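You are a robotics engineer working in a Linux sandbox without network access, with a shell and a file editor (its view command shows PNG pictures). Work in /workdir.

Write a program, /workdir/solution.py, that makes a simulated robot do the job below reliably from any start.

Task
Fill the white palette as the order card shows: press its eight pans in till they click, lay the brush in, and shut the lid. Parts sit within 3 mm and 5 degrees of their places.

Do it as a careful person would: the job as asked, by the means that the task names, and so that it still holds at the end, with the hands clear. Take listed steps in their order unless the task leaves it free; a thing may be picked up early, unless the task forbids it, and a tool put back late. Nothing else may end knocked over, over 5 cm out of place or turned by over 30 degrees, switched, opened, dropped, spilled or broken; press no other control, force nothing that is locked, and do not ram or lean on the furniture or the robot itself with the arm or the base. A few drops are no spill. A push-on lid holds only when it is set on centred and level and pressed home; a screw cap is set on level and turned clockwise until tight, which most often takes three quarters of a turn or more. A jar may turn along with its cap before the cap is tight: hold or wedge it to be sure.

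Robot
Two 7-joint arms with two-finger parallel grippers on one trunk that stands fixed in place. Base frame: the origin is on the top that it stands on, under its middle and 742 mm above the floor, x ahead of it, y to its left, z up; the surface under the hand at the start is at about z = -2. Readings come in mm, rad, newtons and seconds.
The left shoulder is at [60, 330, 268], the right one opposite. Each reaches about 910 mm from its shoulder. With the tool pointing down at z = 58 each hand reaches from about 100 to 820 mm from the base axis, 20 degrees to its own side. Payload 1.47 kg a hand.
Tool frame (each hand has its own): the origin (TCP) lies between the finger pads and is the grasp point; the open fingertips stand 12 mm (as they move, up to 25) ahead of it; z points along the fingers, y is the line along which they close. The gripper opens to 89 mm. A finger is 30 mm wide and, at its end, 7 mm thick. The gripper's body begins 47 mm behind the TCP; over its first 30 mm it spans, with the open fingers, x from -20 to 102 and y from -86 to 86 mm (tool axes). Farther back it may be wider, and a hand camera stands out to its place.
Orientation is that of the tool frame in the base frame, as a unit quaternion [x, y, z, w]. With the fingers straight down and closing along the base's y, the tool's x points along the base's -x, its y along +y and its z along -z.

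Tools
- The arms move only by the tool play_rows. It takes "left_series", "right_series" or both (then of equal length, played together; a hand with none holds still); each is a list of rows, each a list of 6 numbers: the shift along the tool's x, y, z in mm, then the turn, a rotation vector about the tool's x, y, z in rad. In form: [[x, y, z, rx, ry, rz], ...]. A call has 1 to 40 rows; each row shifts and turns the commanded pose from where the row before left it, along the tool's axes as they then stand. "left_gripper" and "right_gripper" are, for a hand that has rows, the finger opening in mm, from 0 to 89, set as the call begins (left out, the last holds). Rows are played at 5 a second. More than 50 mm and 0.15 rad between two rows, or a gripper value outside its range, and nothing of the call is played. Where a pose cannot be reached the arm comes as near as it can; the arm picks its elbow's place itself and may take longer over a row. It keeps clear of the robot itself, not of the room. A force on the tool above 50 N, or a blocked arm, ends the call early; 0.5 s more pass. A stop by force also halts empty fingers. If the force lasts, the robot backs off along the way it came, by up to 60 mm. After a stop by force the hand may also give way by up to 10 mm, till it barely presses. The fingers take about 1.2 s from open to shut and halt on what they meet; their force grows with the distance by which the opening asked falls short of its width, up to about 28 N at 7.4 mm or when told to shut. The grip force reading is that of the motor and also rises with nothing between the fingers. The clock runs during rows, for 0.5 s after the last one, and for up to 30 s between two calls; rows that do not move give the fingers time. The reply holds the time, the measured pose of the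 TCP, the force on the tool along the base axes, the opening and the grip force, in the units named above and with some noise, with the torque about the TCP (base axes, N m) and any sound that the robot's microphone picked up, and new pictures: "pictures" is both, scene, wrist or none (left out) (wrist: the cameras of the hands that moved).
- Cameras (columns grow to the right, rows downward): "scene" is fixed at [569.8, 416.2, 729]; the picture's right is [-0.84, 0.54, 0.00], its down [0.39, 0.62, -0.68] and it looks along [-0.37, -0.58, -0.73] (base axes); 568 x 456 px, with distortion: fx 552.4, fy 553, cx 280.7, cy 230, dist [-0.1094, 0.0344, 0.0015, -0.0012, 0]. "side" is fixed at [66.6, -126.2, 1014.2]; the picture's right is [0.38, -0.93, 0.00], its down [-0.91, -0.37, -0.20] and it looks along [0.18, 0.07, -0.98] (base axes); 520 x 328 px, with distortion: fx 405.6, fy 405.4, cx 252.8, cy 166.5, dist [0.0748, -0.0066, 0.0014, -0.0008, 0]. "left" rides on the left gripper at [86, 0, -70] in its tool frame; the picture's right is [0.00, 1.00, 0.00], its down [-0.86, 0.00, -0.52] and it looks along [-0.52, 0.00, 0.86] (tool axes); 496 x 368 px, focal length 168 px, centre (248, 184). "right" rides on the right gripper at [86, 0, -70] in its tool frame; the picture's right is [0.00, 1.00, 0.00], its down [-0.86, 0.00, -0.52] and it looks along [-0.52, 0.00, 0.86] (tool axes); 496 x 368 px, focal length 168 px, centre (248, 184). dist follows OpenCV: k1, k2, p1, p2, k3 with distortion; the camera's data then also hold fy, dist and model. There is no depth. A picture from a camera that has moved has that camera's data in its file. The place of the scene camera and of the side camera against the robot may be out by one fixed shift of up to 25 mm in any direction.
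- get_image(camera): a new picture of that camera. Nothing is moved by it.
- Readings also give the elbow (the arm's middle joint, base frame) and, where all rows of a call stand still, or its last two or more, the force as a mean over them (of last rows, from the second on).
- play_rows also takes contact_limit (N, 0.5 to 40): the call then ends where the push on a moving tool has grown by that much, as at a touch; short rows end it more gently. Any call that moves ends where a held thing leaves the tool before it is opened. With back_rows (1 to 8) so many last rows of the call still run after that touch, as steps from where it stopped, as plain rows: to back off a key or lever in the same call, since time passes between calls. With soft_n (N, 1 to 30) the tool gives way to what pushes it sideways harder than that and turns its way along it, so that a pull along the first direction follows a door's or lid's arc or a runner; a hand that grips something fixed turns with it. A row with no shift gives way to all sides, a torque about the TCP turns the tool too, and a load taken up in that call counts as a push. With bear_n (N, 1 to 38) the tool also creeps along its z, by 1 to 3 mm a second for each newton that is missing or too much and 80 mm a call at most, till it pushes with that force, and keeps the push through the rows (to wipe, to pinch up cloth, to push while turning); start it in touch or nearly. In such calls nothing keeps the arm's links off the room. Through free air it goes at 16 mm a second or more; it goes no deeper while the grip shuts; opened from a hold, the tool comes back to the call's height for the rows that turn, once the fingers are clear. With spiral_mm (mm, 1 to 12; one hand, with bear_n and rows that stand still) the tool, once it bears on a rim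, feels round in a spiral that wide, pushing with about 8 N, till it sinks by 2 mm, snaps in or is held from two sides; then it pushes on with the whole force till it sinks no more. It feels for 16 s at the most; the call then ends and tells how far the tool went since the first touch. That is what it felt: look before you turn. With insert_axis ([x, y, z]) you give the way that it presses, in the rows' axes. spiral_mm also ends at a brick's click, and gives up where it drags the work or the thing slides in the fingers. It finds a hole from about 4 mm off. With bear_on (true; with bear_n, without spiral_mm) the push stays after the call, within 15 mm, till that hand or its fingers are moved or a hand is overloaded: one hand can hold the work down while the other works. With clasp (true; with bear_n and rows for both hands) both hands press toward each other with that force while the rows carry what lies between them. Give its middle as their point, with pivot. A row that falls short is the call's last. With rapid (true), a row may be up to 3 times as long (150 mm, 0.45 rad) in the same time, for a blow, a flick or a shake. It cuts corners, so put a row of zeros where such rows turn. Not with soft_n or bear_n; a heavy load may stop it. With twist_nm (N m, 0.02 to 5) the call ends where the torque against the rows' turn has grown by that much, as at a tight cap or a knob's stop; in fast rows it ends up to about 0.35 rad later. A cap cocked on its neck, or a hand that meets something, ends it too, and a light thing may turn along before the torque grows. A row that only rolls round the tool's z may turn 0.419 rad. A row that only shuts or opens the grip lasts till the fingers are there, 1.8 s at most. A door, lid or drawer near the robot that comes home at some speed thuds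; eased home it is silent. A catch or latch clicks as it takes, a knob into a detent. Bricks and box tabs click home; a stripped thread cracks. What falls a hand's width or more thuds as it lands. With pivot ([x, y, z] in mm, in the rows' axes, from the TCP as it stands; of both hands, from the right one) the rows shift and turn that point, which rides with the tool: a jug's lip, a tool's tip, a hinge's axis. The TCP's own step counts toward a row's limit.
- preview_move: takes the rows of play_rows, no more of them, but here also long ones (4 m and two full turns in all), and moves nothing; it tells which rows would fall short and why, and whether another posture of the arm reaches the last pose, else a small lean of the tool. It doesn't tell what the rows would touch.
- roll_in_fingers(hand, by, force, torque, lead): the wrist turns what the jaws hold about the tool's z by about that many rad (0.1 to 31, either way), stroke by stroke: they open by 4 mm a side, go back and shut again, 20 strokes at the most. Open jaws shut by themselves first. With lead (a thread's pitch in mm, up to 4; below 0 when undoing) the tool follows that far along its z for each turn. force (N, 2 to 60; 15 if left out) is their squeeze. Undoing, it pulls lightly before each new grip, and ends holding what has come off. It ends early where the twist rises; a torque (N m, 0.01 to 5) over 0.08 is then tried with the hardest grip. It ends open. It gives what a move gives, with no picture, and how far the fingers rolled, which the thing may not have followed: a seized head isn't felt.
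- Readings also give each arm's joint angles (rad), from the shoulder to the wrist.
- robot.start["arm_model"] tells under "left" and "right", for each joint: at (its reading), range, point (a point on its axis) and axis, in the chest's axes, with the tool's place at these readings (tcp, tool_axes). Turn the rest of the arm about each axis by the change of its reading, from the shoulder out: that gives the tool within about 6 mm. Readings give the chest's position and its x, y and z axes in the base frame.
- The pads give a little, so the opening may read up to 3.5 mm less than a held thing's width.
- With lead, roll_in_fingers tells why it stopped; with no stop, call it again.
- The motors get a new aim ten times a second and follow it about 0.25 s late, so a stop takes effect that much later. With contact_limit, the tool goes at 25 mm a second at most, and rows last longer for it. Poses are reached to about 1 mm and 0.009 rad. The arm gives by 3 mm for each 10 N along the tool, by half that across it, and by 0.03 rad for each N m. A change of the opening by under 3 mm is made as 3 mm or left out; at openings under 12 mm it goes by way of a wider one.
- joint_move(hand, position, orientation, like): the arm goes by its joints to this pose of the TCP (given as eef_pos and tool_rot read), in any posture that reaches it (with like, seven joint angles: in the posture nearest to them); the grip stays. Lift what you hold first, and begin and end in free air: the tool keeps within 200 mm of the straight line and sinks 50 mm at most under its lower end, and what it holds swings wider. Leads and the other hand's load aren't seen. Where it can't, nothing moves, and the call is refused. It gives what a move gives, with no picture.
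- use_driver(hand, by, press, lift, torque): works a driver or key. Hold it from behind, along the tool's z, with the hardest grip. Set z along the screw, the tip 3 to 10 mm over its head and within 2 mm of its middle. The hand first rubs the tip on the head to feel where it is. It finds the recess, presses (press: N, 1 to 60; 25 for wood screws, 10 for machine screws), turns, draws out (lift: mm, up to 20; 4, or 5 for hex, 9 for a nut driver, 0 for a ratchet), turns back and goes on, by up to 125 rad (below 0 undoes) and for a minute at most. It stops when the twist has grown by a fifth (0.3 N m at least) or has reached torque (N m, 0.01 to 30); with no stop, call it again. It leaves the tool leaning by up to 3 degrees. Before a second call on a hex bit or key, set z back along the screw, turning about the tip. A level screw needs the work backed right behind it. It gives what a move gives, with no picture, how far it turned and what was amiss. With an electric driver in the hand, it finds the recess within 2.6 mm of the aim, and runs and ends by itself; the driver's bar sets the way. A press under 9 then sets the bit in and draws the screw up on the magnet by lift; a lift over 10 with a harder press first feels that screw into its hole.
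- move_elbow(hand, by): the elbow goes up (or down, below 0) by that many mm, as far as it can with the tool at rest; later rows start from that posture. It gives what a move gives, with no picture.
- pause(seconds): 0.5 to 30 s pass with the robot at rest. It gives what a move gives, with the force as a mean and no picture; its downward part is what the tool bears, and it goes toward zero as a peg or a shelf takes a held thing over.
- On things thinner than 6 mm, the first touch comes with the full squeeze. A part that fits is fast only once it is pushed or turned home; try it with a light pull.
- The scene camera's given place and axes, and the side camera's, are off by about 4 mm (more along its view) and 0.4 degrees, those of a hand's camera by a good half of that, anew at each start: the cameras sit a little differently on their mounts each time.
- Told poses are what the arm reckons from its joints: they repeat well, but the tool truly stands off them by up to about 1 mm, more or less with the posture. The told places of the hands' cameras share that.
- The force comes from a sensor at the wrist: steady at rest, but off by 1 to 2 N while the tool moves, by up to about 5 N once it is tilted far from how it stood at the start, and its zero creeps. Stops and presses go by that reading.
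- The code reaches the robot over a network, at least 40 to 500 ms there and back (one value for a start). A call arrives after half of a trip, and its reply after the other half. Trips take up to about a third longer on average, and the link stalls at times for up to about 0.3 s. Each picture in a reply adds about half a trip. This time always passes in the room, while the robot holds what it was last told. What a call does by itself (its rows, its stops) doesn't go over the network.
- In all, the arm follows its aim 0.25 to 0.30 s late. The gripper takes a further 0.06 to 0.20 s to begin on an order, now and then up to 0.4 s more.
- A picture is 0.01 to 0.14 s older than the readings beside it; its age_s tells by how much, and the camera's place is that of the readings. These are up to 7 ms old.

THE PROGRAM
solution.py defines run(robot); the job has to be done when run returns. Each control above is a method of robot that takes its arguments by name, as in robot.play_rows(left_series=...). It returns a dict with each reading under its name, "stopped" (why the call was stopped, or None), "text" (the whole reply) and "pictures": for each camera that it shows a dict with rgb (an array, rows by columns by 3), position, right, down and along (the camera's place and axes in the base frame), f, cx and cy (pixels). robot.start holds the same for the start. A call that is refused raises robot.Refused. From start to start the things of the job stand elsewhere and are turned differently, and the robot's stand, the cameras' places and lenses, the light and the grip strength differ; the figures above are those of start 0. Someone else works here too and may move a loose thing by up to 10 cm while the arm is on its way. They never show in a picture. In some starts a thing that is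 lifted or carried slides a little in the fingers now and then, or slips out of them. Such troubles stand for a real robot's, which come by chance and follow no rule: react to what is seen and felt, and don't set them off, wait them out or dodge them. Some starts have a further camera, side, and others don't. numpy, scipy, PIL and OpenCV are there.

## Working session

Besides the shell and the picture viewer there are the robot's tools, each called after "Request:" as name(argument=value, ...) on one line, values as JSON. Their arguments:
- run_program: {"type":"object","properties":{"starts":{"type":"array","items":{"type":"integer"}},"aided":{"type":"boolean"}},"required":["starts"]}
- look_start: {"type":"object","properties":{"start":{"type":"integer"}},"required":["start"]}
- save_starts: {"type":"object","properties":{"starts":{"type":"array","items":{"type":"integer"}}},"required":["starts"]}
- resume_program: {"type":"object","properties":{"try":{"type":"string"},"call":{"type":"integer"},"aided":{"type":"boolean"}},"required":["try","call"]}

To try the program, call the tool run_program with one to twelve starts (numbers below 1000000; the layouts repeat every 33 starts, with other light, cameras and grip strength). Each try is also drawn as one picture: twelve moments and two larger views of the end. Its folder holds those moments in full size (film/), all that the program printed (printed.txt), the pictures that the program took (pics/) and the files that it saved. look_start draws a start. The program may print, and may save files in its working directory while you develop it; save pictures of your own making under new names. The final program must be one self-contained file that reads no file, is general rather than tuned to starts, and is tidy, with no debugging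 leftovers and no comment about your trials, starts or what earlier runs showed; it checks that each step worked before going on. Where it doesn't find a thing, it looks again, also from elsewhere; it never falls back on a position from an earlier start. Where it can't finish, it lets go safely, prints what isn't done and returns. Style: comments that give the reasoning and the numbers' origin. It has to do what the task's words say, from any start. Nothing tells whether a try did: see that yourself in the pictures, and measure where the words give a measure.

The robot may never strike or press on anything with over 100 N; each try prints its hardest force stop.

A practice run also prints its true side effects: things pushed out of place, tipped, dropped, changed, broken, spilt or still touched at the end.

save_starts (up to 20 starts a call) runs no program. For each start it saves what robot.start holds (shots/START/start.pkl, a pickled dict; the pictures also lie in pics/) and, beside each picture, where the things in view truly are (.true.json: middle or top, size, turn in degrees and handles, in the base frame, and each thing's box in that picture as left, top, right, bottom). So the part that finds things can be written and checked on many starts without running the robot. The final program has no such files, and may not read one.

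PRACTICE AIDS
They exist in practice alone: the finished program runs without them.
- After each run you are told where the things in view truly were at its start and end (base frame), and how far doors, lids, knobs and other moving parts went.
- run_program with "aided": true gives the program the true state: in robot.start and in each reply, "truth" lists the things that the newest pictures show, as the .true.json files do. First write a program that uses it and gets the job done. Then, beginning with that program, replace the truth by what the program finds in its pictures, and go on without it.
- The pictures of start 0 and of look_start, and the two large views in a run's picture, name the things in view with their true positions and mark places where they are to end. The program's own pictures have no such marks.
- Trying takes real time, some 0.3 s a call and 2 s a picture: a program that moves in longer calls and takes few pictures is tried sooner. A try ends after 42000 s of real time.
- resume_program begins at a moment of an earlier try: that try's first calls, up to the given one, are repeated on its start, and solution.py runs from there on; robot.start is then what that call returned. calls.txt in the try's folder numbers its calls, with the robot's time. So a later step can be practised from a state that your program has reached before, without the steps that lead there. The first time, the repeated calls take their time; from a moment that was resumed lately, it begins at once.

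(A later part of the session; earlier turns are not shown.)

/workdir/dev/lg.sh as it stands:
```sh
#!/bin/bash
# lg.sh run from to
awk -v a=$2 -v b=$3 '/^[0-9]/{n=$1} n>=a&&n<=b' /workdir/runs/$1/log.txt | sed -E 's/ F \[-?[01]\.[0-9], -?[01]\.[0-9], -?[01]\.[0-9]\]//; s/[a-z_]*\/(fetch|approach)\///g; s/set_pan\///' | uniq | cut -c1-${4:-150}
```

```bash
cd /workdir && dev/lg.sh 038_start201 146 170 170; echo; dev/lg.sh 038_start209 328 385 150 | grep -v 'swing$' | tail -45; cat dev/tap.py dev/dbg.py | head -130
```

```text
146 249.3 approach/travel/<genexpr>/swing r [265.8, -180.0, 129.8] w 48.1 [ 0.63 -0.65  0.    2.91 -0.    0.89 -0.03]
147 252.2 approach/travel/<genexpr>/swing r [357.7, 103.9, 195.3] w 48.1 [ 0.88  0.22  0.09  1.87 -0.03  1.06  0.88]
148 254.5 approach/travel/<genexpr>/swing r [240.8, 354.7, 69.2] w 48.1 [ 1.31  1.09  0.    0.82 -0.    1.24  1.77]
149 fill/lies_as_planned/inspect get_image r
150 256.1 fill/pick/descend r [239.7, 354.2, 67.1] w 48.1
151 258.8 fill/pick/descend/touch r [239.8, 354.2, 33.0] w 48.1
152 261.8 fill/pick/descend/touch r [240.3, 354.7, 21.8] w 48.1 TOUCH
153 263.6 fill/pick r [239.3, 354.9, 26.3] w 48.1
154 265.0 fill/pick/set_opening r [239.4, 354.8, 26.1] w 25.9
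155 266.3 fill/pick/set_opening r [239.4, 354.8, 26.1] w 48.1
   !! Setback: the fingers missed the teal one
156 267.9 recover/back_off r [239.5, 354.9, 65.9] w 48.1
157 273.3 park/travel/<genexpr>/swing r [358.3, 106.4, 190.1] w 48.1 [ 1.    0.23 -0.03  1.86  0.    1.05  1.78]
158 275.5 park/travel/<genexpr>/swing r [265.7, -180.2, 125.2] w 48.1 [ 0.6  -0.64  0.03  2.91  0.02  0.87  1.76]
159 278.3 park/travel/<genexpr>/swing r [384.1, -509.1, 181.4] w 48.1 [-1.1  -0.23  0.63  2.36  0.03  1.09  0.88]
160 282.0 park/travel/<genexpr>/swing r [64.2, -819.8, 298.9] w 48.1 [-2.85  0.13  1.24  1.8   0.12  1.31 -0.07]
161 283.3 park/travel/<genexpr>/swing r [63.7, -819.7, 238.2] w 48.1 [-2.84  0.21  1.25  1.94  0.05  1.14 -0.04]
162 287.1 peer/travel/<genexpr>/swing l [272.8, 407.6, 113.9] w 0.0 [-0.36 -0.76  0.    3.01  0.    0.89 -2.55]
163 fill/seek/peer/look_at get_image l
   # notice teal:1:1
164 290.6 peer/travel/<genexpr>/swing l [241.6, 424.2, 113.3] w 0.0 [-0.47 -0.91 -0.01  3.08 -0.01  0.96 -0.76]
165 fill/seek/peer/look_at get_image l
   # notice teal:2:1
   # plan teal c0.00 l q0 t0.00 s4 final open48 lid 126 0.2s
166 295.7 approach/travel/<genexpr>/swing l [288.9, 413.2, 66.9] w 0.0 [-0.34 -0.49 -0.01  3.02 -0.    0.61  2.35]
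167 297.5 fill/approach/set_opening l [288.9, 413.3, 67.0] w 48.1
168 fill/lies_as_planned/inspect get_image l
169 298.9 fill/pick/descend l [287.5, 412.8, 66.8] w 48.1
170 301.4 fill/pick/descend/touch l [287.6, 412.8, 32.3] w 48.1

350 lies_as_planned/inspect get_image r
351 597.0 pick/descend r [201.9, -121.8, 64.0] w 26.1
352 599.5 pick/descend/touch r [201.6, -121.6, 30.5] w 26.1
353 602.0 pick/descend/touch r [201.9, -121.3, 21.8] w 26.1 TOUCH
354 602.9 pick r [201.7, -121.3, 23.1] w 26.1
355 604.2 pick/set_opening r [201.7, -121.3, 23.1] w 11.3
356 605.8 pick r [201.6, -122.2, 64.5] w 11.3
   # aside c0.22 r q0 t0.00 s30 ASIDE open22 [339. -67.  24.] 0.3s
357 608.2 ch/travel/<genexpr>/swing r [338.4, -66.9, 64.2] w 11.3 [ 0.85  0.02 -0.09  2.56 -0.    0.56 -0.05]
358 610.0 lay_aside/descend r [339.4, -66.7, 64.1] w 11.3
359 612.5 lay_aside/descend/touch r [339.3, -67.1, 29.3] w 11.3
360 614.7 lay_aside/descend/touch r [339.5, -67.1, 21.9] w 11.3 TOUCH
361 616.1 lay_aside/release/set_opening r [339.4, -67.2, 22.0] w 21.2
362 617.6 lay_aside r [340.0, -66.5, 64.5] w 21.5
   # plan brush c0.22 r q0 t0.00 s0 final open26 lid 129 0.1s
363 618.8 approach/travel/<genexpr>/swing r [360.3, -45.2, 66.1] w 21.5 [ 0.83  0.1  -0.07  2.45  0.01  0.59 -0.05]
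364 619.9 approach/set_opening r [360.4, -45.4, 66.0] w 25.5
365 lies_as_planned/inspect get_image r
   # notice brush:2:1
366 621.4 pick/descend r [361.9, -43.5, 66.3] w 25.5
367 624.0 pick/descend/touch r [361.8, -44.2, 31.7] w 25.5
368 626.5 pick/descend/touch r [362.0, -43.7, 21.9] w 25.5 TOUCH
369 627.4 pick r [361.7, -43.8, 24.9] w 25.5
370 629.6 pick/set_opening r [361.6, -43.8, 24.8] w 11.6
371 631.2 pick r [361.4, -44.2, 66.0] w 11.6
372 632.9 _brush/travel/<genexpr>/swing r [292.3, -21.5, 121.5] w 11.6 [ 0.8  -0.11  0.12  2.5   0.02  0.75 -0.05]
373 636.2 _brush/travel/<genexpr>/swing r [319.4, 175.6, 131.1] w 11.6 [ 1.04  0.42  0.06  1.76 -0.03  0.95 -2.18]
374 637.4 _brush/travel/<genexpr>/swing r [318.8, 175.5, 71.5] w 11.6 [ 1.04  0.52  0.07  1.81 -0.04  0.82 -2.17]
375 lay_brush/hover get_image r
   # palette [315.11 197.4   -2.89] -171.09 moved [ 0.78  0.06 -0.56] err [-0.4  0.1  0.6]
   # held brush shift 0.75 [318. 175.  49.] err [ 0.9 -0.5  0.4] 0deg tilt 17
376 638.8 lay_brush/descend r [319.2, 175.2, 69.0] w 11.6
377 641.4 lay_brush/descend/touch r [319.4, 175.2, 34.4] w 11.6
378 643.4 lay_brush/descend/touch r [319.5, 175.4, 28.7] w 11.6 TOUCH
379 645.1 lay_brush/release/set_opening r [319.5, 175.4, 28.7] w 18.8
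380 647.0 lay_brush r [319.3, 175.3, 69.3] w 18.8
381 lay_brush/check_brush get_image r
   # palette [315.23 197.27  -2.63] -171.1 moved [-0.1   0.14  0.26] err [-0.5  0.2  0.9]
   # on deck ('[320. 175.   7.] err [ 0.3 -0.7  0.4] -0deg tilt 15', array([-1.7, 22.5, 10. ]))
   # laid [-0.7  0.2  0. ] [319. 175.   7.] err [-0.7 -0.7  0.4] -0deg tilt 15
   # lidplan 6 ('right', 0.26, 0, array([ 0.,  0., -1.])) 0.1s
382 649.3 shut_lid/set_opening r [319.4, 175.2, 68.9] w 0.0
383 652.3 id/travel/<genexpr>/swing r [333.6, 111.0, 135.1] w 0.0 [ 1.03  0.27 -0.02  1.98  0.01  0.89 -0.55]
384 656.5 id/travel/<genexpr>/swing r [337.0, 59.3, 138.3] w 0.0 [ 0.97  0.13 -0.02  2.15  0.    0.85  2.37]
385 657.5 id/travel/<genexpr>/swing r [337.0, 59.6, 112.7] w 0.0 [ 0.97  0.18 -0.01  2.18  0.    0.78  2.36]


# ---- development tap
import pickle, time as _time, sys as _sys
np.set_printoptions(precision=2, suppress=True, linewidth=200)
LOG = open('log.txt', 'w')
def log(*a):
    print(*a, file=LOG, flush=True)
class Tap:
    def __init__(s, robot):
        s.robot = robot; s.start = robot.start; s.Refused = robot.Refused
        s.T = {}; s.shots = []; s.n = 0; s.last = robot.start; s.tag = ''; s.tags = []; s.take(robot.start)
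    def take(s, r):
        if 'left_eef_pos' in r: s.last = r
        for x in r.get('truth') or []: s.T[x['name']] = x
        for c, p in (r.get('pictures') or {}).items():
            p = dict(p); p.update(cam=c, n=s.n, tag=s.tag, truth=dict(s.T), seen=[x['name'] for x in r.get('truth') or []],
                                  state={k: v for k, v in s.last.items() if k.startswith(('left_', 'right_', 'time'))})
            s.shots.append(p)
    def __getattr__(s, name):
        def f(**k):
            fr = _sys._getframe(1); st = []
            while fr and fr.f_code.co_name != 'run': st.append(fr.f_code.co_name); fr = fr.f_back
            s.tag = '/'.join(x for x in st[::-1] if x not in ('play', 'move', 'shift', 'do', '<lambda>', 'picture', '<listcomp>', 'work', 'attempt', 'shoot', 'view'))
            h = k.get('hand') or k.get('camera') or ('left' if 'left_series' in k else 'right')
            try: r = getattr(s.robot, name)(**k)
            except s.Refused as e:
                log('   REFUSED', s.tag, name, h, str(e)[:300], np.round(k.get('position', 0)), np.round(k.get('like', 0), 2)); raise
            s.n += 1; s.take(r); s.tags.append(s.tag)
            extra = [l[:200] if 'as much as was asked' not in l else 'TOUCH' for l in r['text'].split('\n') if not l.startswith(('time', 'left joints', 'right joints', 'left_', 'right_', 'chest', 'truth'))]
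            if 'left_eef_pos' in r:
                log(s.n, '%.1f' % r['time'], s.tag[-44:], h[0], r[h + '_eef_pos'], 'F', r[h + '_ft_force'], 'w', r[h + '_gripper_width'], *extra,
                    *([np.round(r[h + '_joint angles'], 2)] if 'travel' in s.tag else []))
            else: log(s.n, s.tag[-44:], name, h[0], *(extra if 'would fall short' in r['text'] else []))
            return r
        return f
    def dump(s): pickle.dump(s.shots, open('shots.pkl', 'wb'))


# ---- development logging (wraps the real functions; changes no behaviour)
import traceback
TAP = None
def _true(name):
    return TAP.T.get({'brush': 'double brush', 'stand': 'brush stand'}.get(name, name + ' eyeshadow pan'))
def _err(name, b):
    t = _true(name)
    if not t: return '%s' % b.p.round(0)
    return '%s err %s %.0fdeg tilt %s' % (b.p.round(0), (-b.local(np.array(t['centre']))).round(1), np.degrees(wrap(b.yaw - np.radians(t['yaw']), np.pi)), t.get('tilt'))
def _wrap(owner, name, after):
    f = getattr(owner, name) if owner else globals()[name]
    def g(*a, **k):
        t = _time.process_time(); r = f(*a, **k)
        try: after(r, _time.process_time() - t, *a, **k)
        except Exception as e: log('   # log error', name, repr(e))
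        return r
    g.__code__ = g.__code__.replace(co_name='do')
    setattr(owner, name, g) if owner else globals().__setitem__(name, g)
def _opt(o): return 'none' if o.reach is None else 'c%.2f %s q%d t%.2f s%d %s open%d' % (o.cost, o.reach.hand[0], o.grip.quarter, o.grip.tilt, o.grip.shift, 'final' if o.grip.final else 'ASIDE', o.reach.opening)
_wrap(None, 'plan_fetch', lambda r, t, room, n, w: log('   # plan', n, _opt(r[0]), 'lid %.0f' % np.degrees(r[1]), '%.1fs' % t))
_wrap(None, 'plan_aside', lambda r, t, *a: log('   # aside', _opt(r), r.reach and r.reach.p.round(), '%.1fs' % t))
_wrap(None, 'plan_lid', lambda r, t, room, a: log('   # lidplan %.0f' % np.degrees(a), r and (r[0].hand, round(float(r[0].cost),2), r[1], r[0].R[:, 2].round(2)), '%.1fs' % t))
_wrap(None, 'find_lid_angle', lambda r, t, *a: log('   # lid seen %.0f' % np.degrees(r), TAP.T.get('refill palette lid', {}).get('now')))
def _held(r, t, v, b, *a): log('   # held', JOB.held.name, 'shift %.2f' % b.local(r.p)[0], _err(JOB.held.name, r)); TAP.shots[-1]['held'] = (JOB.held.name, b.p, b.R, r.p)
_wrap(None, 'find_held_pan', _held); _wrap(None, 'measure_brush', lambda r, t, v, b: _held(r, t, v, b) if JOB.held else log('   # laid', JOB.room.seat(None).local(r.p).round(1), _err('brush', r)))
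def _pal(r, t, views, room, p, hidden=(), *a):
    l = TAP.T.get('refill palette lid')
    log('   # palette', *(r and (r.p.round(2), float(round(np.degrees(r.yaw), 2)), 'moved', p.local(r.p).round(2), 'err', l and (HINGE - r.local(np.array(l['pivot']))).round(1)) or [None]))
    TAP.shots[-1]['pal'] = (p.p, p.R, set(room.filled), room.lid_angle, [(b.p, b.R, b.size) for b in hidden])
_wrap(None, 'fit_palette', _pal)
_last = {}
def _not(r, t, s, *a):
    o = []
    for n, b in s.room.things.items():
        old = _last.get(n); tr = _true(n)
        if old is None or np.linalg.norm((old[0].p - b.p)[:2]) > 5 or old[1] != s.trust[n]:
            o.append('%s:%d:%s' % (n, s.trust[n], '%.0f' % np.linalg.norm((b.p - tr['centre'])[:2]) if tr else b.p[:2].round()))
        _last[n] = b, s.trust[n]
    if o: log('   # notice', *o)
_wrap(Eyes, 'notice', _not)
_wrap(Job, 'press_pan', lambda r, t, s, *a: log('   # pressed to %.1f' % r, s.arms.heard))
_wrap(Eyes, 'brush_on_deck', lambda r, t, s, v: log('   # on deck', r and (_err('brush', r), s.room.palette.local(r.p).round(1))))
def _dr(r, t, V, room, n, lo, hi, hid):
    log('   # dropped', n, len(V), 'views score %.2f' % r[0], r[1].size, _err(n, r[1]), 'pal', room.palette.local(r[1].p).round(), '%.1fs' % t)
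    TAP.shots[-1]['drop'] = (n, len(V), lo, hi, [(b.p, b.R, b.size) for b in hid], set(room.filled), room.palette.p, room.palette.R, room.lid_angle, dict(JOB.eyes.offset), dict(JOB.eyes.table_colour))
_wrap(None, 'find_dropped_pan', _dr)
_wrap(None, 'faces_forward', lambda r, t, *a: log('   # forward', r))
_wrap(Job, 'feel_into_well', lambda r, t, s, h, tg: log('   # feel', s.held.name, r, 'tries', sum('feel_into' in x and 'touch' in x for x in TAP.tags[-1 - TAP.tags[::-1].index(next(x for x in TAP.tags[::-1] if 'feel_into' not in x)):]), 'at tool xyz', ((s.arms.pose(h)[0] - tg) @ pointing_down(heading(s.arms.pose(h)[1][:, 0]))).round(2), 'target', tg.round(2)))
_init = Job.__init__
def _i(s, r):
    global JOB
    _init(s, r); JOB = s
Job.__init__ = _i
_print = print
_said = {}
def print(*a, **k):
    if 'file' not in k: log('   !!', *a); _said.setdefault(str(a[0]).replace('Setback: ', '')[:80], []).append(TAP.n)
    else: _print(*a, **k)
_run = run
def run(robot):
    global TAP
    TAP = Tap(robot)
    try: _run(TAP)
    except Exception: _print(traceback.format_exc()[-900:])
    finally: TAP.dump()
    _print(*['%s %s;' % (k, v[:4] + ['..%d' % len(v)] * (len(v) > 4)) for k, v in _said.items()])
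    _print('time', TAP.last['time'], 'cpu %.0f' % _time.process_time())
```

Request:
run_program(starts=[210,211,212,213,214,215,216,217])

```text
start 210: the program ran to its end; ended at 706 s after 379 calls; force stops 0; side effects: none; picture: runs/039_start210/film.png
truly, at the start (base frame, mm): refill palette middle [335.0, -81.0, -2.0], turned -175.0 degrees; double brush middle [267.0, -484.0, -3.0], turned -11.0 degrees; white eyeshadow pan middle [413.0, -221.0, -3.0], turned -179.0 degrees; pink eyeshadow pan middle [215.0, 161.0, -3.0], turned 160.0 degrees; gold eyeshadow pan middle [113.0, 86.0, -3.0], turned 135.0 degrees; orange eyeshadow pan middle [257.0, -187.0, -3.0], turned 146.0 degrees; teal eyeshadow pan middle [381.0, 83.0, -3.0], turned 104.0 degrees; brown eyeshadow pan middle [95.0, -181.0, -3.0], turned 88.0 degrees; purple eyeshadow pan middle [182.0, -151.0, -3.0], turned -25.0 degrees; black eyeshadow pan middle [332.0, 205.0, -3.0], turned -38.0 degrees; carton of brushes middle [530.0, -564.0, 37.0], turned -78.0 degrees; order card middle [596.0, -62.0, 124.0], turned -90.0 degrees; brush stand middle [363.0, -470.0, -1.0], turned 20.0 degrees; refill palette lid middle [342.0, -161.0, 34.0], turned to 125.8 degrees (shut 0.0, open 135.0); green eyeshadow pan middle [273.0, -347.0, -3.0], turned -87.0 degrees; blue eyeshadow pan middle [199.0, 53.0, -3.0], turned -90.0 degrees
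truly, at the end (base frame, mm): refill palette middle [336.0, -81.0, -2.0], turned -175.0 degrees; double brush middle [337.0, -103.0, 1.0], turned -175.0 degrees; white eyeshadow pan middle [417.0, -50.0, 1.0], turned -175.0 degrees; pink eyeshadow pan middle [393.0, -53.0, 1.0], turned -174.0 degrees; gold eyeshadow pan middle [369.0, -55.0, 1.0], turned 5.0 degrees; orange eyeshadow pan middle [345.0, -57.0, 1.0], turned -175.0 degrees; teal eyeshadow pan middle [322.0, -59.0, 1.0], turned -174.0 degrees; brown eyeshadow pan middle [298.0, -62.0, 1.0], turned 5.0 degrees; purple eyeshadow pan middle [274.0, -64.0, 1.0], turned -175.0 degrees; black eyeshadow pan middle [250.0, -66.0, 1.0], turned 5.0 degrees
truly, parts that move: refill palette lid turns from 0 (shut) to 135 (open) degrees: 125.8 at the start, -0 to 132.6 on the way, -0 at the end
The palette is filled and shut. [379];
time 706.2 cpu 41

start 211: the program ran to its end; ended at 637 s after 379 calls; force stops 0; side effects: none; picture: runs/039_start211/film.png
truly, at the start (base frame, mm): refill palette middle [397.0, 230.0, -4.0], turned 78.0 degrees; double brush middle [307.0, 67.0, -4.0], turned -27.0 degrees; white eyeshadow pan middle [317.0, -210.0, -5.0], turned -173.0 degrees; pink eyeshadow pan middle [347.0, 433.0, -5.0], turned 79.0 degrees; gold eyeshadow pan middle [391.0, 527.0, -5.0], turned -149.0 degrees; orange eyeshadow pan middle [153.0, -108.0, -5.0], turned 128.0 degrees; teal eyeshadow pan middle [212.0, 511.0, -5.0], turned -37.0 degrees; brown eyeshadow pan middle [254.0, 208.0, -5.0], turned 68.0 degrees; purple eyeshadow pan middle [149.0, 220.0, -5.0], turned 88.0 degrees; black eyeshadow pan middle [286.0, 307.0, -5.0], turned -78.0 degrees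; order card middle [606.0, 100.0, 123.0], turned -92.0 degrees; green eyeshadow pan middle [289.0, -47.0, -5.0], turned -98.0 degrees; refill palette lid middle [318.0, 247.0, 33.0], turned to 125.8 degrees (shut 0.0, open 135.0); brush stand middle [245.0, -151.0, -3.0], turned -10.0 degrees; blue eyeshadow pan middle [291.0, 359.0, -5.0], turned -101.0 degrees; carton of empty palettes middle [673.0, 585.0, 45.0], turned -104.0 degrees
truly, at the end (base frame, mm): refill palette middle [398.0, 231.0, -4.0], turned 78.0 degrees; double brush middle [377.0, 235.0, 0.0], turned -102.0 degrees; white eyeshadow pan middle [403.0, 144.0, -1.0], turned 78.0 degrees; pink eyeshadow pan middle [408.0, 167.0, -1.0], turned 78.0 degrees; gold eyeshadow pan middle [413.0, 191.0, -1.0], turned -102.0 degrees; orange eyeshadow pan middle [418.0, 214.0, -1.0], turned -102.0 degrees; teal eyeshadow pan middle [423.0, 238.0, -1.0], turned -102.0 degrees; brown eyeshadow pan middle [428.0, 261.0, -1.0], turned 78.0 degrees; purple eyeshadow pan middle [433.0, 284.0, -1.0], turned 78.0 degrees; black eyeshadow pan middle [438.0, 308.0, -1.0], turned 78.0 degrees
truly, parts that move: refill palette lid turns from 0 (shut) to 135 (open) degrees: 125.8 at the start, -0 to 130.3 on the way, -0 at the end
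The palette is filled and shut. [379];
time 637.0 cpu 41

start 212: the program ran to its end; ended at 662 s after 390 calls; force stops 0; side effects: none; picture: runs/039_start212/film.png
truly, at the start (base frame, mm): refill palette middle [316.0, -245.0, 6.0], turned 36.0 degrees; double brush middle [125.0, -506.0, 6.0], turned -57.0 degrees; white eyeshadow pan middle [156.0, -603.0, 5.0], turned 127.0 degrees; pink eyeshadow pan middle [126.0, -205.0, 5.0], turned 31.0 degrees; gold eyeshadow pan middle [180.0, -156.0, 5.0], turned -125.0 degrees; orange eyeshadow pan middle [434.0, -471.0, 5.0], turned 142.0 degrees; teal eyeshadow pan middle [31.0, 146.0, 5.0], turned 161.0 degrees; brown eyeshadow pan middle [152.0, -376.0, 5.0], turned -89.0 degrees; purple eyeshadow pan middle [194.0, -491.0, 5.0], turned -44.0 degrees; black eyeshadow pan middle [96.0, -91.0, 5.0], turned 37.0 degrees; order card middle [532.0, -54.0, 133.0], turned -72.0 degrees; refill palette lid middle [269.0, -179.0, 43.0], turned to 125.8 degrees (shut 0.0, open 135.0); blue eyeshadow pan middle [155.0, -44.0, 5.0], turned -76.0 degrees; carton of empty palettes middle [406.0, 320.0, 55.0], turned -79.0 degrees
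truly, at the end (base frame, mm): refill palette middle [317.0, -245.0, 6.0], turned 36.0 degrees; double brush middle [304.0, -227.0, 10.0], turned 36.0 degrees; white eyeshadow pan middle [262.0, -313.0, 9.0], turned 36.0 degrees; pink eyeshadow pan middle [281.0, -299.0, 9.0], turned -144.0 degrees; gold eyeshadow pan middle [301.0, -285.0, 9.0], turned 36.0 degrees; orange eyeshadow pan middle [320.0, -270.0, 9.0], turned 36.0 degrees; teal eyeshadow pan middle [340.0, -256.0, 9.0], turned 36.0 degrees; brown eyeshadow pan middle [359.0, -242.0, 9.0], turned -144.0 degrees; purple eyeshadow pan middle [379.0, -228.0, 9.0], turned 36.0 degrees; black eyeshadow pan middle [398.0, -214.0, 9.0], turned 36.0 degrees; carton of blotters middle [307.0, 666.0, 50.0], turned -84.0 degrees
truly, parts that move: refill palette lid turns from 0 (shut) to 135 (open) degrees: 125.8 at the start, -0 to 127.3 on the way, -0 at the end
stopped in row 1 (right hand): the held thing left the tool; the commanded pose  [178]; The palette is filled and shut. [390];
time 661.9 cpu 63

start 213: the program ran to its end; ended at 561 s after 339 calls; force stops 0; side effects: none; picture: runs/039_start213/film.png
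truly, at the start (base frame, mm): refill palette middle [358.0, 123.0, 6.0], turned -91.0 degrees; double brush middle [176.0, 4.0, 6.0], turned -4.0 degrees; white eyeshadow pan middle [99.0, -197.0, 5.0], turned 89.0 degrees; pink eyeshadow pan middle [334.0, 394.0, 5.0], turned -173.0 degrees; gold eyeshadow pan middle [280.0, 498.0, 5.0], turned -82.0 degrees; orange eyeshadow pan middle [162.0, -64.0, 5.0], turned -101.0 degrees; teal eyeshadow pan middle [174.0, 176.0, 5.0], turned -80.0 degrees; brown eyeshadow pan middle [290.0, -98.0, 5.0], turned -179.0 degrees; purple eyeshadow pan middle [248.0, 83.0, 5.0], turned -31.0 degrees; black eyeshadow pan middle [347.0, 514.0, 5.0], turned 144.0 degrees; refill palette lid middle [438.0, 121.0, 43.0], turned to 125.8 degrees (shut 0.0, open 135.0); carton of empty palettes middle [645.0, 561.0, 55.0], turned -106.0 degrees; order card middle [592.0, 197.0, 133.0], turned -105.0 degrees; blue eyeshadow pan middle [255.0, 351.0, 5.0], turned -103.0 degrees; green eyeshadow pan middle [237.0, -55.0, 5.0], turned -100.0 degrees; carton of brushes middle [439.0, -325.0, 45.0], turned -91.0 degrees
truly, at the end (base frame, mm): refill palette middle [358.0, 123.0, 6.0], turned -91.0 degrees; double brush middle [380.0, 122.0, 10.0], turned -91.0 degrees; white eyeshadow pan middle [337.0, 208.0, 9.0], turned -91.0 degrees; pink eyeshadow pan middle [337.0, 184.0, 9.0], turned -91.0 degrees; gold eyeshadow pan middle [336.0, 160.0, 9.0], turned 89.0 degrees; orange eyeshadow pan middle [336.0, 136.0, 9.0], turned -91.0 degrees; teal eyeshadow pan middle [335.0, 112.0, 9.0], turned -91.0 degrees; brown eyeshadow pan middle [334.0, 88.0, 9.0], turned -91.0 degrees; purple eyeshadow pan middle [334.0, 64.0, 9.0], turned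 89.0 degrees; black eyeshadow pan middle [333.0, 40.0, 9.0], turned 89.0 degrees
truly, parts that move: refill palette lid turns from 0 (shut) to 135 (open) degrees: 125.8 at the start, -0 to 133.4 on the way, -0 at the end
The palette is filled and shut. [339];
time 560.9 cpu 25

start 214: the program ran to its end; ended at 552 s after 341 calls; force stops 0; side effects: none; picture: runs/039_start214/film.png
truly, at the start (base frame, mm): refill palette middle [425.0, -105.0, 5.0], turned -85.0 degrees; double brush middle [164.0, -215.0, 5.0], turned 167.0 degrees; white eyeshadow pan middle [101.0, 26.0, 4.0], turned -153.0 degrees; pink eyeshadow pan middle [228.0, -16.0, 4.0], turned 57.0 degrees; gold eyeshadow pan middle [201.0, 269.0, 4.0], turned 21.0 degrees; orange eyeshadow pan middle [308.0, -35.0, 4.0], turned 59.0 degrees; teal eyeshadow pan middle [107.0, 182.0, 4.0], turned -81.0 degrees; brown eyeshadow pan middle [331.0, -470.0, 4.0], turned -153.0 degrees; purple eyeshadow pan middle [205.0, -284.0, 4.0], turned 3.0 degrees; black eyeshadow pan middle [260.0, 57.0, 4.0], turned -78.0 degrees; refill palette lid middle [505.0, -99.0, 41.0], turned to 125.8 degrees (shut 0.0, open 135.0); order card middle [594.0, 28.0, 131.0], turned -74.0 degrees; green eyeshadow pan middle [329.0, -291.0, 4.0], turned -79.0 degrees; carton of empty palettes middle [480.0, 433.0, 54.0], turned -85.0 degrees; brush stand middle [322.0, -403.0, 6.0], turned 9.0 degrees; blue eyeshadow pan middle [196.0, 93.0, 4.0], turned -82.0 degrees
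truly, at the end (base frame, mm): refill palette middle [425.0, -105.0, 5.0], turned -85.0 degrees; double brush middle [447.0, -105.0, 9.0], turned -86.0 degrees; white eyeshadow pan middle [396.0, -23.0, 8.0], turned -85.0 degrees; pink eyeshadow pan middle [398.0, -47.0, 8.0], turned 95.0 degrees; gold eyeshadow pan middle [400.0, -71.0, 8.0], turned -85.0 degrees; orange eyeshadow pan middle [402.0, -95.0, 8.0], turned 95.0 degrees; teal eyeshadow pan middle [404.0, -119.0, 8.0], turned -85.0 degrees; brown eyeshadow pan middle [406.0, -143.0, 8.0], turned -85.0 degrees; purple eyeshadow pan middle [407.0, -167.0, 8.0], turned -85.0 degrees; black eyeshadow pan middle [409.0, -191.0, 8.0], turned -85.0 degrees; blotter cup middle [106.0, 899.0, 44.0], turned -61.0 degrees; carton of blotters middle [413.0, 787.0, 49.0], turned -90.0 degrees
truly, parts that move: refill palette lid turns from 0 (shut) to 135 (open) degrees: 125.8 at the start, 125.8 to 135 on the way, 135 at the end
neither hand can reach the lid [338, 339, 339, 339, '..7']; Not done: the lid [341];
time 551.6 cpu 30

start 215: the program ran to its end; ended at 846 s after 421 calls; force stops 0; side effects: none; picture: runs/039_start215/film.png
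truly, at the start (base frame, mm): refill palette middle [268.0, 144.0, 4.0], turned 112.0 degrees; double brush middle [30.0, -109.0, 4.0], turned 157.0 degrees; white eyeshadow pan middle [347.0, -143.0, 3.0], turned -86.0 degrees; pink eyeshadow pan middle [440.0, 273.0, 3.0], turned 163.0 degrees; gold eyeshadow pan middle [287.0, 399.0, 3.0], turned -83.0 degrees; orange eyeshadow pan middle [433.0, 52.0, 3.0], turned 28.0 degrees; teal eyeshadow pan middle [137.0, 230.0, 3.0], turned -102.0 degrees; brown eyeshadow pan middle [184.0, 2.0, 3.0], turned -83.0 degrees; purple eyeshadow pan middle [106.0, -53.0, 3.0], turned -9.0 degrees; black eyeshadow pan middle [243.0, 532.0, 3.0], turned -158.0 degrees; carton of empty palettes middle [591.0, 584.0, 53.0], turned -99.0 degrees; refill palette lid middle [193.0, 115.0, 40.0], turned to 125.8 degrees (shut 0.0, open 135.0); order card middle [620.0, 215.0, 130.0], turned -96.0 degrees; green eyeshadow pan middle [266.0, -81.0, 3.0], turned -93.0 degrees; blue eyeshadow pan middle [232.0, 324.0, 3.0], turned -96.0 degrees; brush stand middle [232.0, -188.0, 5.0], turned -5.0 degrees
truly, at the end (base frame, mm): refill palette middle [269.0, 145.0, 4.0], turned 112.0 degrees; double brush middle [248.0, 136.0, 8.0], turned 112.0 degrees; white eyeshadow pan middle [321.0, 75.0, 7.0], turned -68.0 degrees; pink eyeshadow pan middle [312.0, 97.0, 7.0], turned -68.0 degrees; gold eyeshadow pan middle [303.0, 120.0, 7.0], turned -68.0 degrees; orange eyeshadow pan middle [294.0, 142.0, 7.0], turned -68.0 degrees; teal eyeshadow pan middle [285.0, 164.0, 7.0], turned 112.0 degrees; brown eyeshadow pan middle [276.0, 186.0, 7.0], turned 112.0 degrees; purple eyeshadow pan middle [268.0, 209.0, 7.0], turned -68.0 degrees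; black eyeshadow pan middle [259.0, 231.0, 7.0], turned 112.0 degrees
truly, parts that move: refill palette lid turns from 0 (shut) to 135 (open) degrees: 125.8 at the start, -0 to 131.6 on the way, -0 at the end
the purple pan doesn't go into its well [96]; The palette is filled and shut. [421];
time 845.6 cpu 45

start 216: the program ran to its end; ended at 646 s after 384 calls; force stops 0; side effects: none; picture: runs/039_start216/film.png
truly, at the start (base frame, mm): refill palette middle [168.0, 85.0, 2.0], turned -18.0 degrees; double brush middle [319.0, -55.0, 2.0], turned -162.0 degrees; white eyeshadow pan middle [249.0, -385.0, 1.0], turned 175.0 degrees; pink eyeshadow pan middle [188.0, 346.0, 1.0], turned -71.0 degrees; gold eyeshadow pan middle [214.0, 235.0, 1.0], turned -99.0 degrees; orange eyeshadow pan middle [249.0, -168.0, 1.0], turned -101.0 degrees; teal eyeshadow pan middle [360.0, 323.0, 1.0], turned -149.0 degrees; brown eyeshadow pan middle [50.0, -137.0, 1.0], turned 50.0 degrees; purple eyeshadow pan middle [98.0, -19.0, 1.0], turned -164.0 degrees; black eyeshadow pan middle [379.0, 150.0, 1.0], turned -14.0 degrees; order card middle [582.0, 3.0, 129.0], turned -98.0 degrees; carton of empty palettes middle [573.0, 429.0, 51.0], turned -101.0 degrees; green eyeshadow pan middle [222.0, -221.0, 1.0], turned -95.0 degrees; refill palette lid middle [194.0, 161.0, 39.0], turned to 125.8 degrees (shut 0.0, open 135.0); blue eyeshadow pan middle [204.0, 184.0, 1.0], turned -98.0 degrees; carton of brushes middle [447.0, -472.0, 41.0], turned -86.0 degrees
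truly, at the end (base frame, mm): refill palette middle [169.0, 84.0, 2.0], turned -18.0 degrees; double brush middle [176.0, 105.0, 6.0], turned -18.0 degrees; white eyeshadow pan middle [82.0, 89.0, 5.0], turned -18.0 degrees; pink eyeshadow pan middle [105.0, 81.0, 5.0], turned 162.0 degrees; gold eyeshadow pan middle [128.0, 74.0, 5.0], turned -19.0 degrees; orange eyeshadow pan middle [150.0, 66.0, 5.0], turned 162.0 degrees; teal eyeshadow pan middle [173.0, 59.0, 5.0], turned -18.0 degrees; brown eyeshadow pan middle [196.0, 51.0, 5.0], turned -18.0 degrees; purple eyeshadow pan middle [219.0, 44.0, 5.0], turned -18.0 degrees; black eyeshadow pan middle [242.0, 36.0, 5.0], turned 162.0 degrees
truly, parts that move: refill palette lid turns from 0 (shut) to 135 (open) degrees: 125.8 at the start, -0 to 132.8 on the way, -0 at the end
The palette is filled and shut. [384];
time 645.8 cpu 34

start 217: the program ran to its end; ended at 517 s after 325 calls; force stops 0; side effects: none; picture: runs/039_start217/film.png
truly, at the start (base frame, mm): refill palette middle [269.0, 209.0, -1.0], turned -93.0 degrees; double brush middle [382.0, -179.0, -1.0], turned 73.0 degrees; white eyeshadow pan middle [156.0, -236.0, -2.0], turned 40.0 degrees; pink eyeshadow pan middle [424.0, 194.0, -2.0], turned -175.0 degrees; gold eyeshadow pan middle [194.0, 429.0, -2.0], turned 1.0 degrees; orange eyeshadow pan middle [297.0, 390.0, -2.0], turned 51.0 degrees; teal eyeshadow pan middle [378.0, 402.0, -2.0], turned -113.0 degrees; brown eyeshadow pan middle [222.0, 59.0, -2.0], turned -71.0 degrees; purple eyeshadow pan middle [153.0, -52.0, -2.0], turned -63.0 degrees; black eyeshadow pan middle [203.0, 546.0, -2.0], turned 126.0 degrees; order card middle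 [609.0, 199.0, 126.0], turned -92.0 degrees; blue eyeshadow pan middle [230.0, 381.0, -2.0], turned -93.0 degrees; carton of empty palettes middle [574.0, 660.0, 48.0], turned -96.0 degrees; refill palette lid middle [350.0, 205.0, 36.0], turned to 125.8 degrees (shut 0.0, open 135.0); carton of brushes middle [535.0, -250.0, 38.0], turned -81.0 degrees; green eyeshadow pan middle [287.0, -21.0, -2.0], turned -90.0 degrees
truly, at the end (base frame, mm): refill palette middle [269.0, 210.0, -1.0], turned -93.0 degrees; double brush middle [291.0, 209.0, 3.0], turned 87.0 degrees; white eyeshadow pan middle [251.0, 295.0, 2.0], turned -94.0 degrees; pink eyeshadow pan middle [250.0, 271.0, 2.0], turned -93.0 degrees; gold eyeshadow pan middle [248.0, 247.0, 2.0], turned -93.0 degrees; orange eyeshadow pan middle [247.0, 223.0, 2.0], turned 87.0 degrees; teal eyeshadow pan middle [246.0, 199.0, 2.0], turned -93.0 degrees; brown eyeshadow pan middle [244.0, 175.0, 2.0], turned 87.0 degrees; purple eyeshadow pan middle [243.0, 151.0, 2.0], turned 87.0 degrees; black eyeshadow pan middle [242.0, 127.0, 2.0], turned 87.0 degrees
truly, parts that move: refill palette lid turns from 0 (shut) to 135 (open) degrees: 125.8 at the start, -0 to 129.7 on the way, -0 at the end
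The palette is filled and shut. [325];
time 516.5 cpu 24
```

```bash
cd /workdir && dev/lg.sh 039_start214 328 345 170; ls runs/039_start214 runs/039_start214/film; dev/lg.sh 039_start215 55 100 150 | cut -c1-130 | grep -v 'swing\|feel_into_well l \|feel_into_well r '
```

```text
328 520.0 lay_brush/descend/touch l [447.5, -104.0, 37.6] w 12.0
329 522.0 lay_brush/descend/touch l [447.5, -104.3, 31.1] w 12.0 TOUCH
330 523.5 lay_brush/release/set_opening l [447.5, -104.3, 31.1] w 18.9
331 525.4 lay_brush l [447.1, -103.8, 71.8] w 18.9
332 lay_brush/check_brush get_image l
   # palette [ 425.18 -106.11   -0.89] -85.49 moved [-0.05 -0.11 -0.69] err None
   # on deck ('[ 448. -104.    9.]', array([-0.2, 22.5, 10. ]))
   # laid [0.3 0.2 0. ] [ 448. -105.    9.]
   # lidplan 6 ('right', 1.28, 92, array([ 0.,  0., -1.])) 0.3s
333 528.5 park/travel/<genexpr>/swing l [335.5, -38.5, 114.5] w 18.9 [ 0.85  0.13  0.08  2.24 -0.02  0.78 -0.61]
334 531.1 park/travel/<genexpr>/swing l [289.9, 325.8, 115.3] w 18.9 [ 0.02 -0.75 -0.    3.    0.    0.89 -0.05]
335 535.2 park/travel/<genexpr>/swing l [63.8, 819.5, 239.1] w 18.9 [-2.85  0.2   1.26  1.94  0.06  1.14 -0.04]
336 539.6 id/travel/<genexpr>/swing r [328.9, -464.6, 165.4] w 0.0 [-0.45 -0.52 -0.02  2.71 -0.01  0.95 -1.1 ]
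337 542.1 id/travel/<genexpr>/swing r [561.6, -188.5, 118.2] w 0.0 [ 0.25  0.3   0.03  1.99 -0.01  0.85 -1.36]
338 shut_lid/swing_lid/check_lid get_image r
   # palette [ 424.88 -106.08   -0.65] -85.57 moved [-0.06 -0.29  0.24] err None
   # lid seen 136 None
   # lidplan 6 None 0.1s
   !! Setback: neither hand can reach the lid
339 544.7 recover/back_off r [562.0, -188.1, 158.8] w 0.0
   # lidplan 6 None 0.1s
   # lidplan 57 None 0.1s
   !! Setback: neither hand can reach the lid
   # lidplan 6 None 0.1s
   # lidplan 57 None 0.1s
   !! Setback: neither hand can reach the lid
   # lidplan 6 None 0.1s
   # lidplan 57 None 0.1s
   !! Setback: neither hand can reach the lid
   # lidplan 6 None 0.1s
   # lidplan 57 None 0.1s
   !! Setback: neither hand can reach the lid
   # lidplan 6 None 0.1s
   # lidplan 57 None 0.1s
   !! Setback: neither hand can reach the lid
   # lidplan 6 None 0.1s
   # lidplan 57 None 0.1s
   !! Setback: neither hand can reach the lid
340 549.1 withdraw/park/travel/<genexpr>/swing r [465.9, -630.0, 179.3] w 0.0 [-1.27  0.23  0.62  1.94  0.02  1.04 -0.7 ]
341 551.6 withdraw/park/travel/<genexpr>/swing r [63.7, -819.5, 238.4] w 0.0 [-2.85  0.21  1.26  1.94  0.05  1.14 -0.03]
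   !! Not done: the lid
runs/039_start214:
calls.txt
film
film.png
log.txt
pics
printed.txt
shots.pkl
solution.py

runs/039_start214/film:
00_0s.png
01_27s.png
02_60s.png
03_87s.png
04_113s.png
05_142s.png
06_178s.png
07_226s.png
08_282s.png
09_366s.png
10_453s.png
11_552s.png
55 fill/lies_as_planned/inspect get_image l
56 119.3 fill/pick/descend l [117.0, -55.5, 67.8] w 48.3
57 122.1 fill/pick/descend/touch l [108.5, -53.9, 34.6] w 48.3
58 125.1 fill/pick/descend/touch l [108.6, -54.4, 24.0] w 48.3 TOUCH
59 126.3 fill/pick l [109.4, -53.3, 28.6] w 48.3
60 128.7 fill/pick/set_opening l [109.3, -53.4, 28.7] w 34.3
61 131.3 fill/pick l [116.5, -56.0, 67.9] w 34.3
64 fill/hover get_image l
   # palette [268.3  144.4   -2.64] -248.3 moved [-1.2  -0.72 -1.17] err None
   # held purple shift -0.60 [269. 201.  47.]
65 140.2 fill/insert/descend l [268.1, 195.4, 75.3] w 34.3
66 143.0 fill/insert/descend/touch l [263.6, 205.9, 42.1] w 34.3
67 145.1 fill/insert/descend/touch l [264.1, 204.9, 37.4] w 34.3 TOUCH
68 fill/insert get_image l
   # palette [268.36 144.53  -2.28] -248.3 moved [ 0.1  -0.1   0.36] err None
   # held purple shift 2.75 [262. 210.  11.]
70 149.5 fill/insert/feel_into_well/touch l [269.2, 204.2, 37.6] w 34.3 TOUCH
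72 153.2 fill/insert/feel_into_well/touch l [268.7, 203.7, 37.4] w 34.3 TOUCH
74 156.8 fill/insert/feel_into_well/touch l [269.7, 203.2, 37.3] w 34.3 TOUCH
76 160.5 fill/insert/feel_into_well/touch l [268.0, 204.4, 37.2] w 34.3 TOUCH
78 164.1 fill/insert/feel_into_well/touch l [268.8, 205.0, 36.7] w 34.3 TOUCH
80 167.7 fill/insert/feel_into_well/touch l [269.9, 203.4, 37.5] w 34.3 TOUCH
82 171.4 fill/insert/feel_into_well/touch l [269.7, 204.1, 37.5] w 34.3 TOUCH
84 175.0 fill/insert/feel_into_well/touch l [269.0, 203.6, 37.5] w 34.3 TOUCH
86 178.7 fill/insert/feel_into_well/touch l [269.5, 202.7, 37.4] w 34.3 TOUCH
88 182.4 fill/insert/feel_into_well/touch l [268.6, 204.2, 37.4] w 34.3 TOUCH
90 186.0 fill/insert/feel_into_well/touch l [269.7, 205.1, 37.2] w 34.3 TOUCH
92 189.6 fill/insert/feel_into_well/touch l [268.2, 202.1, 37.4] w 34.3 TOUCH
94 193.3 fill/insert/feel_into_well/touch l [268.4, 203.6, 37.4] w 34.3 TOUCH
96 196.9 fill/insert/feel_into_well/touch l [268.0, 202.3, 37.5] w 34.0 TOUCH
   # feel purple False tries 14 at tool xyz [ 1.19  1.53 -0.1 ] target [268.99 203.97  37.4 ]
   !! Setback: the purple pan doesn't go into its well
97 198.8 recover/back_off l [267.8, 202.2, 77.8] w 34.0
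   # aside c0.30 l q2 t-0.25 s0 final open44 [391. -47.  29.] 0.5s
99 203.0 recover/lay_aside/descend l [394.8, -56.0, 67.1] w 34.0
100 205.8 recover/lay_aside/descend/touch l [390.6, -46.2, 34.3] w 34.0
```

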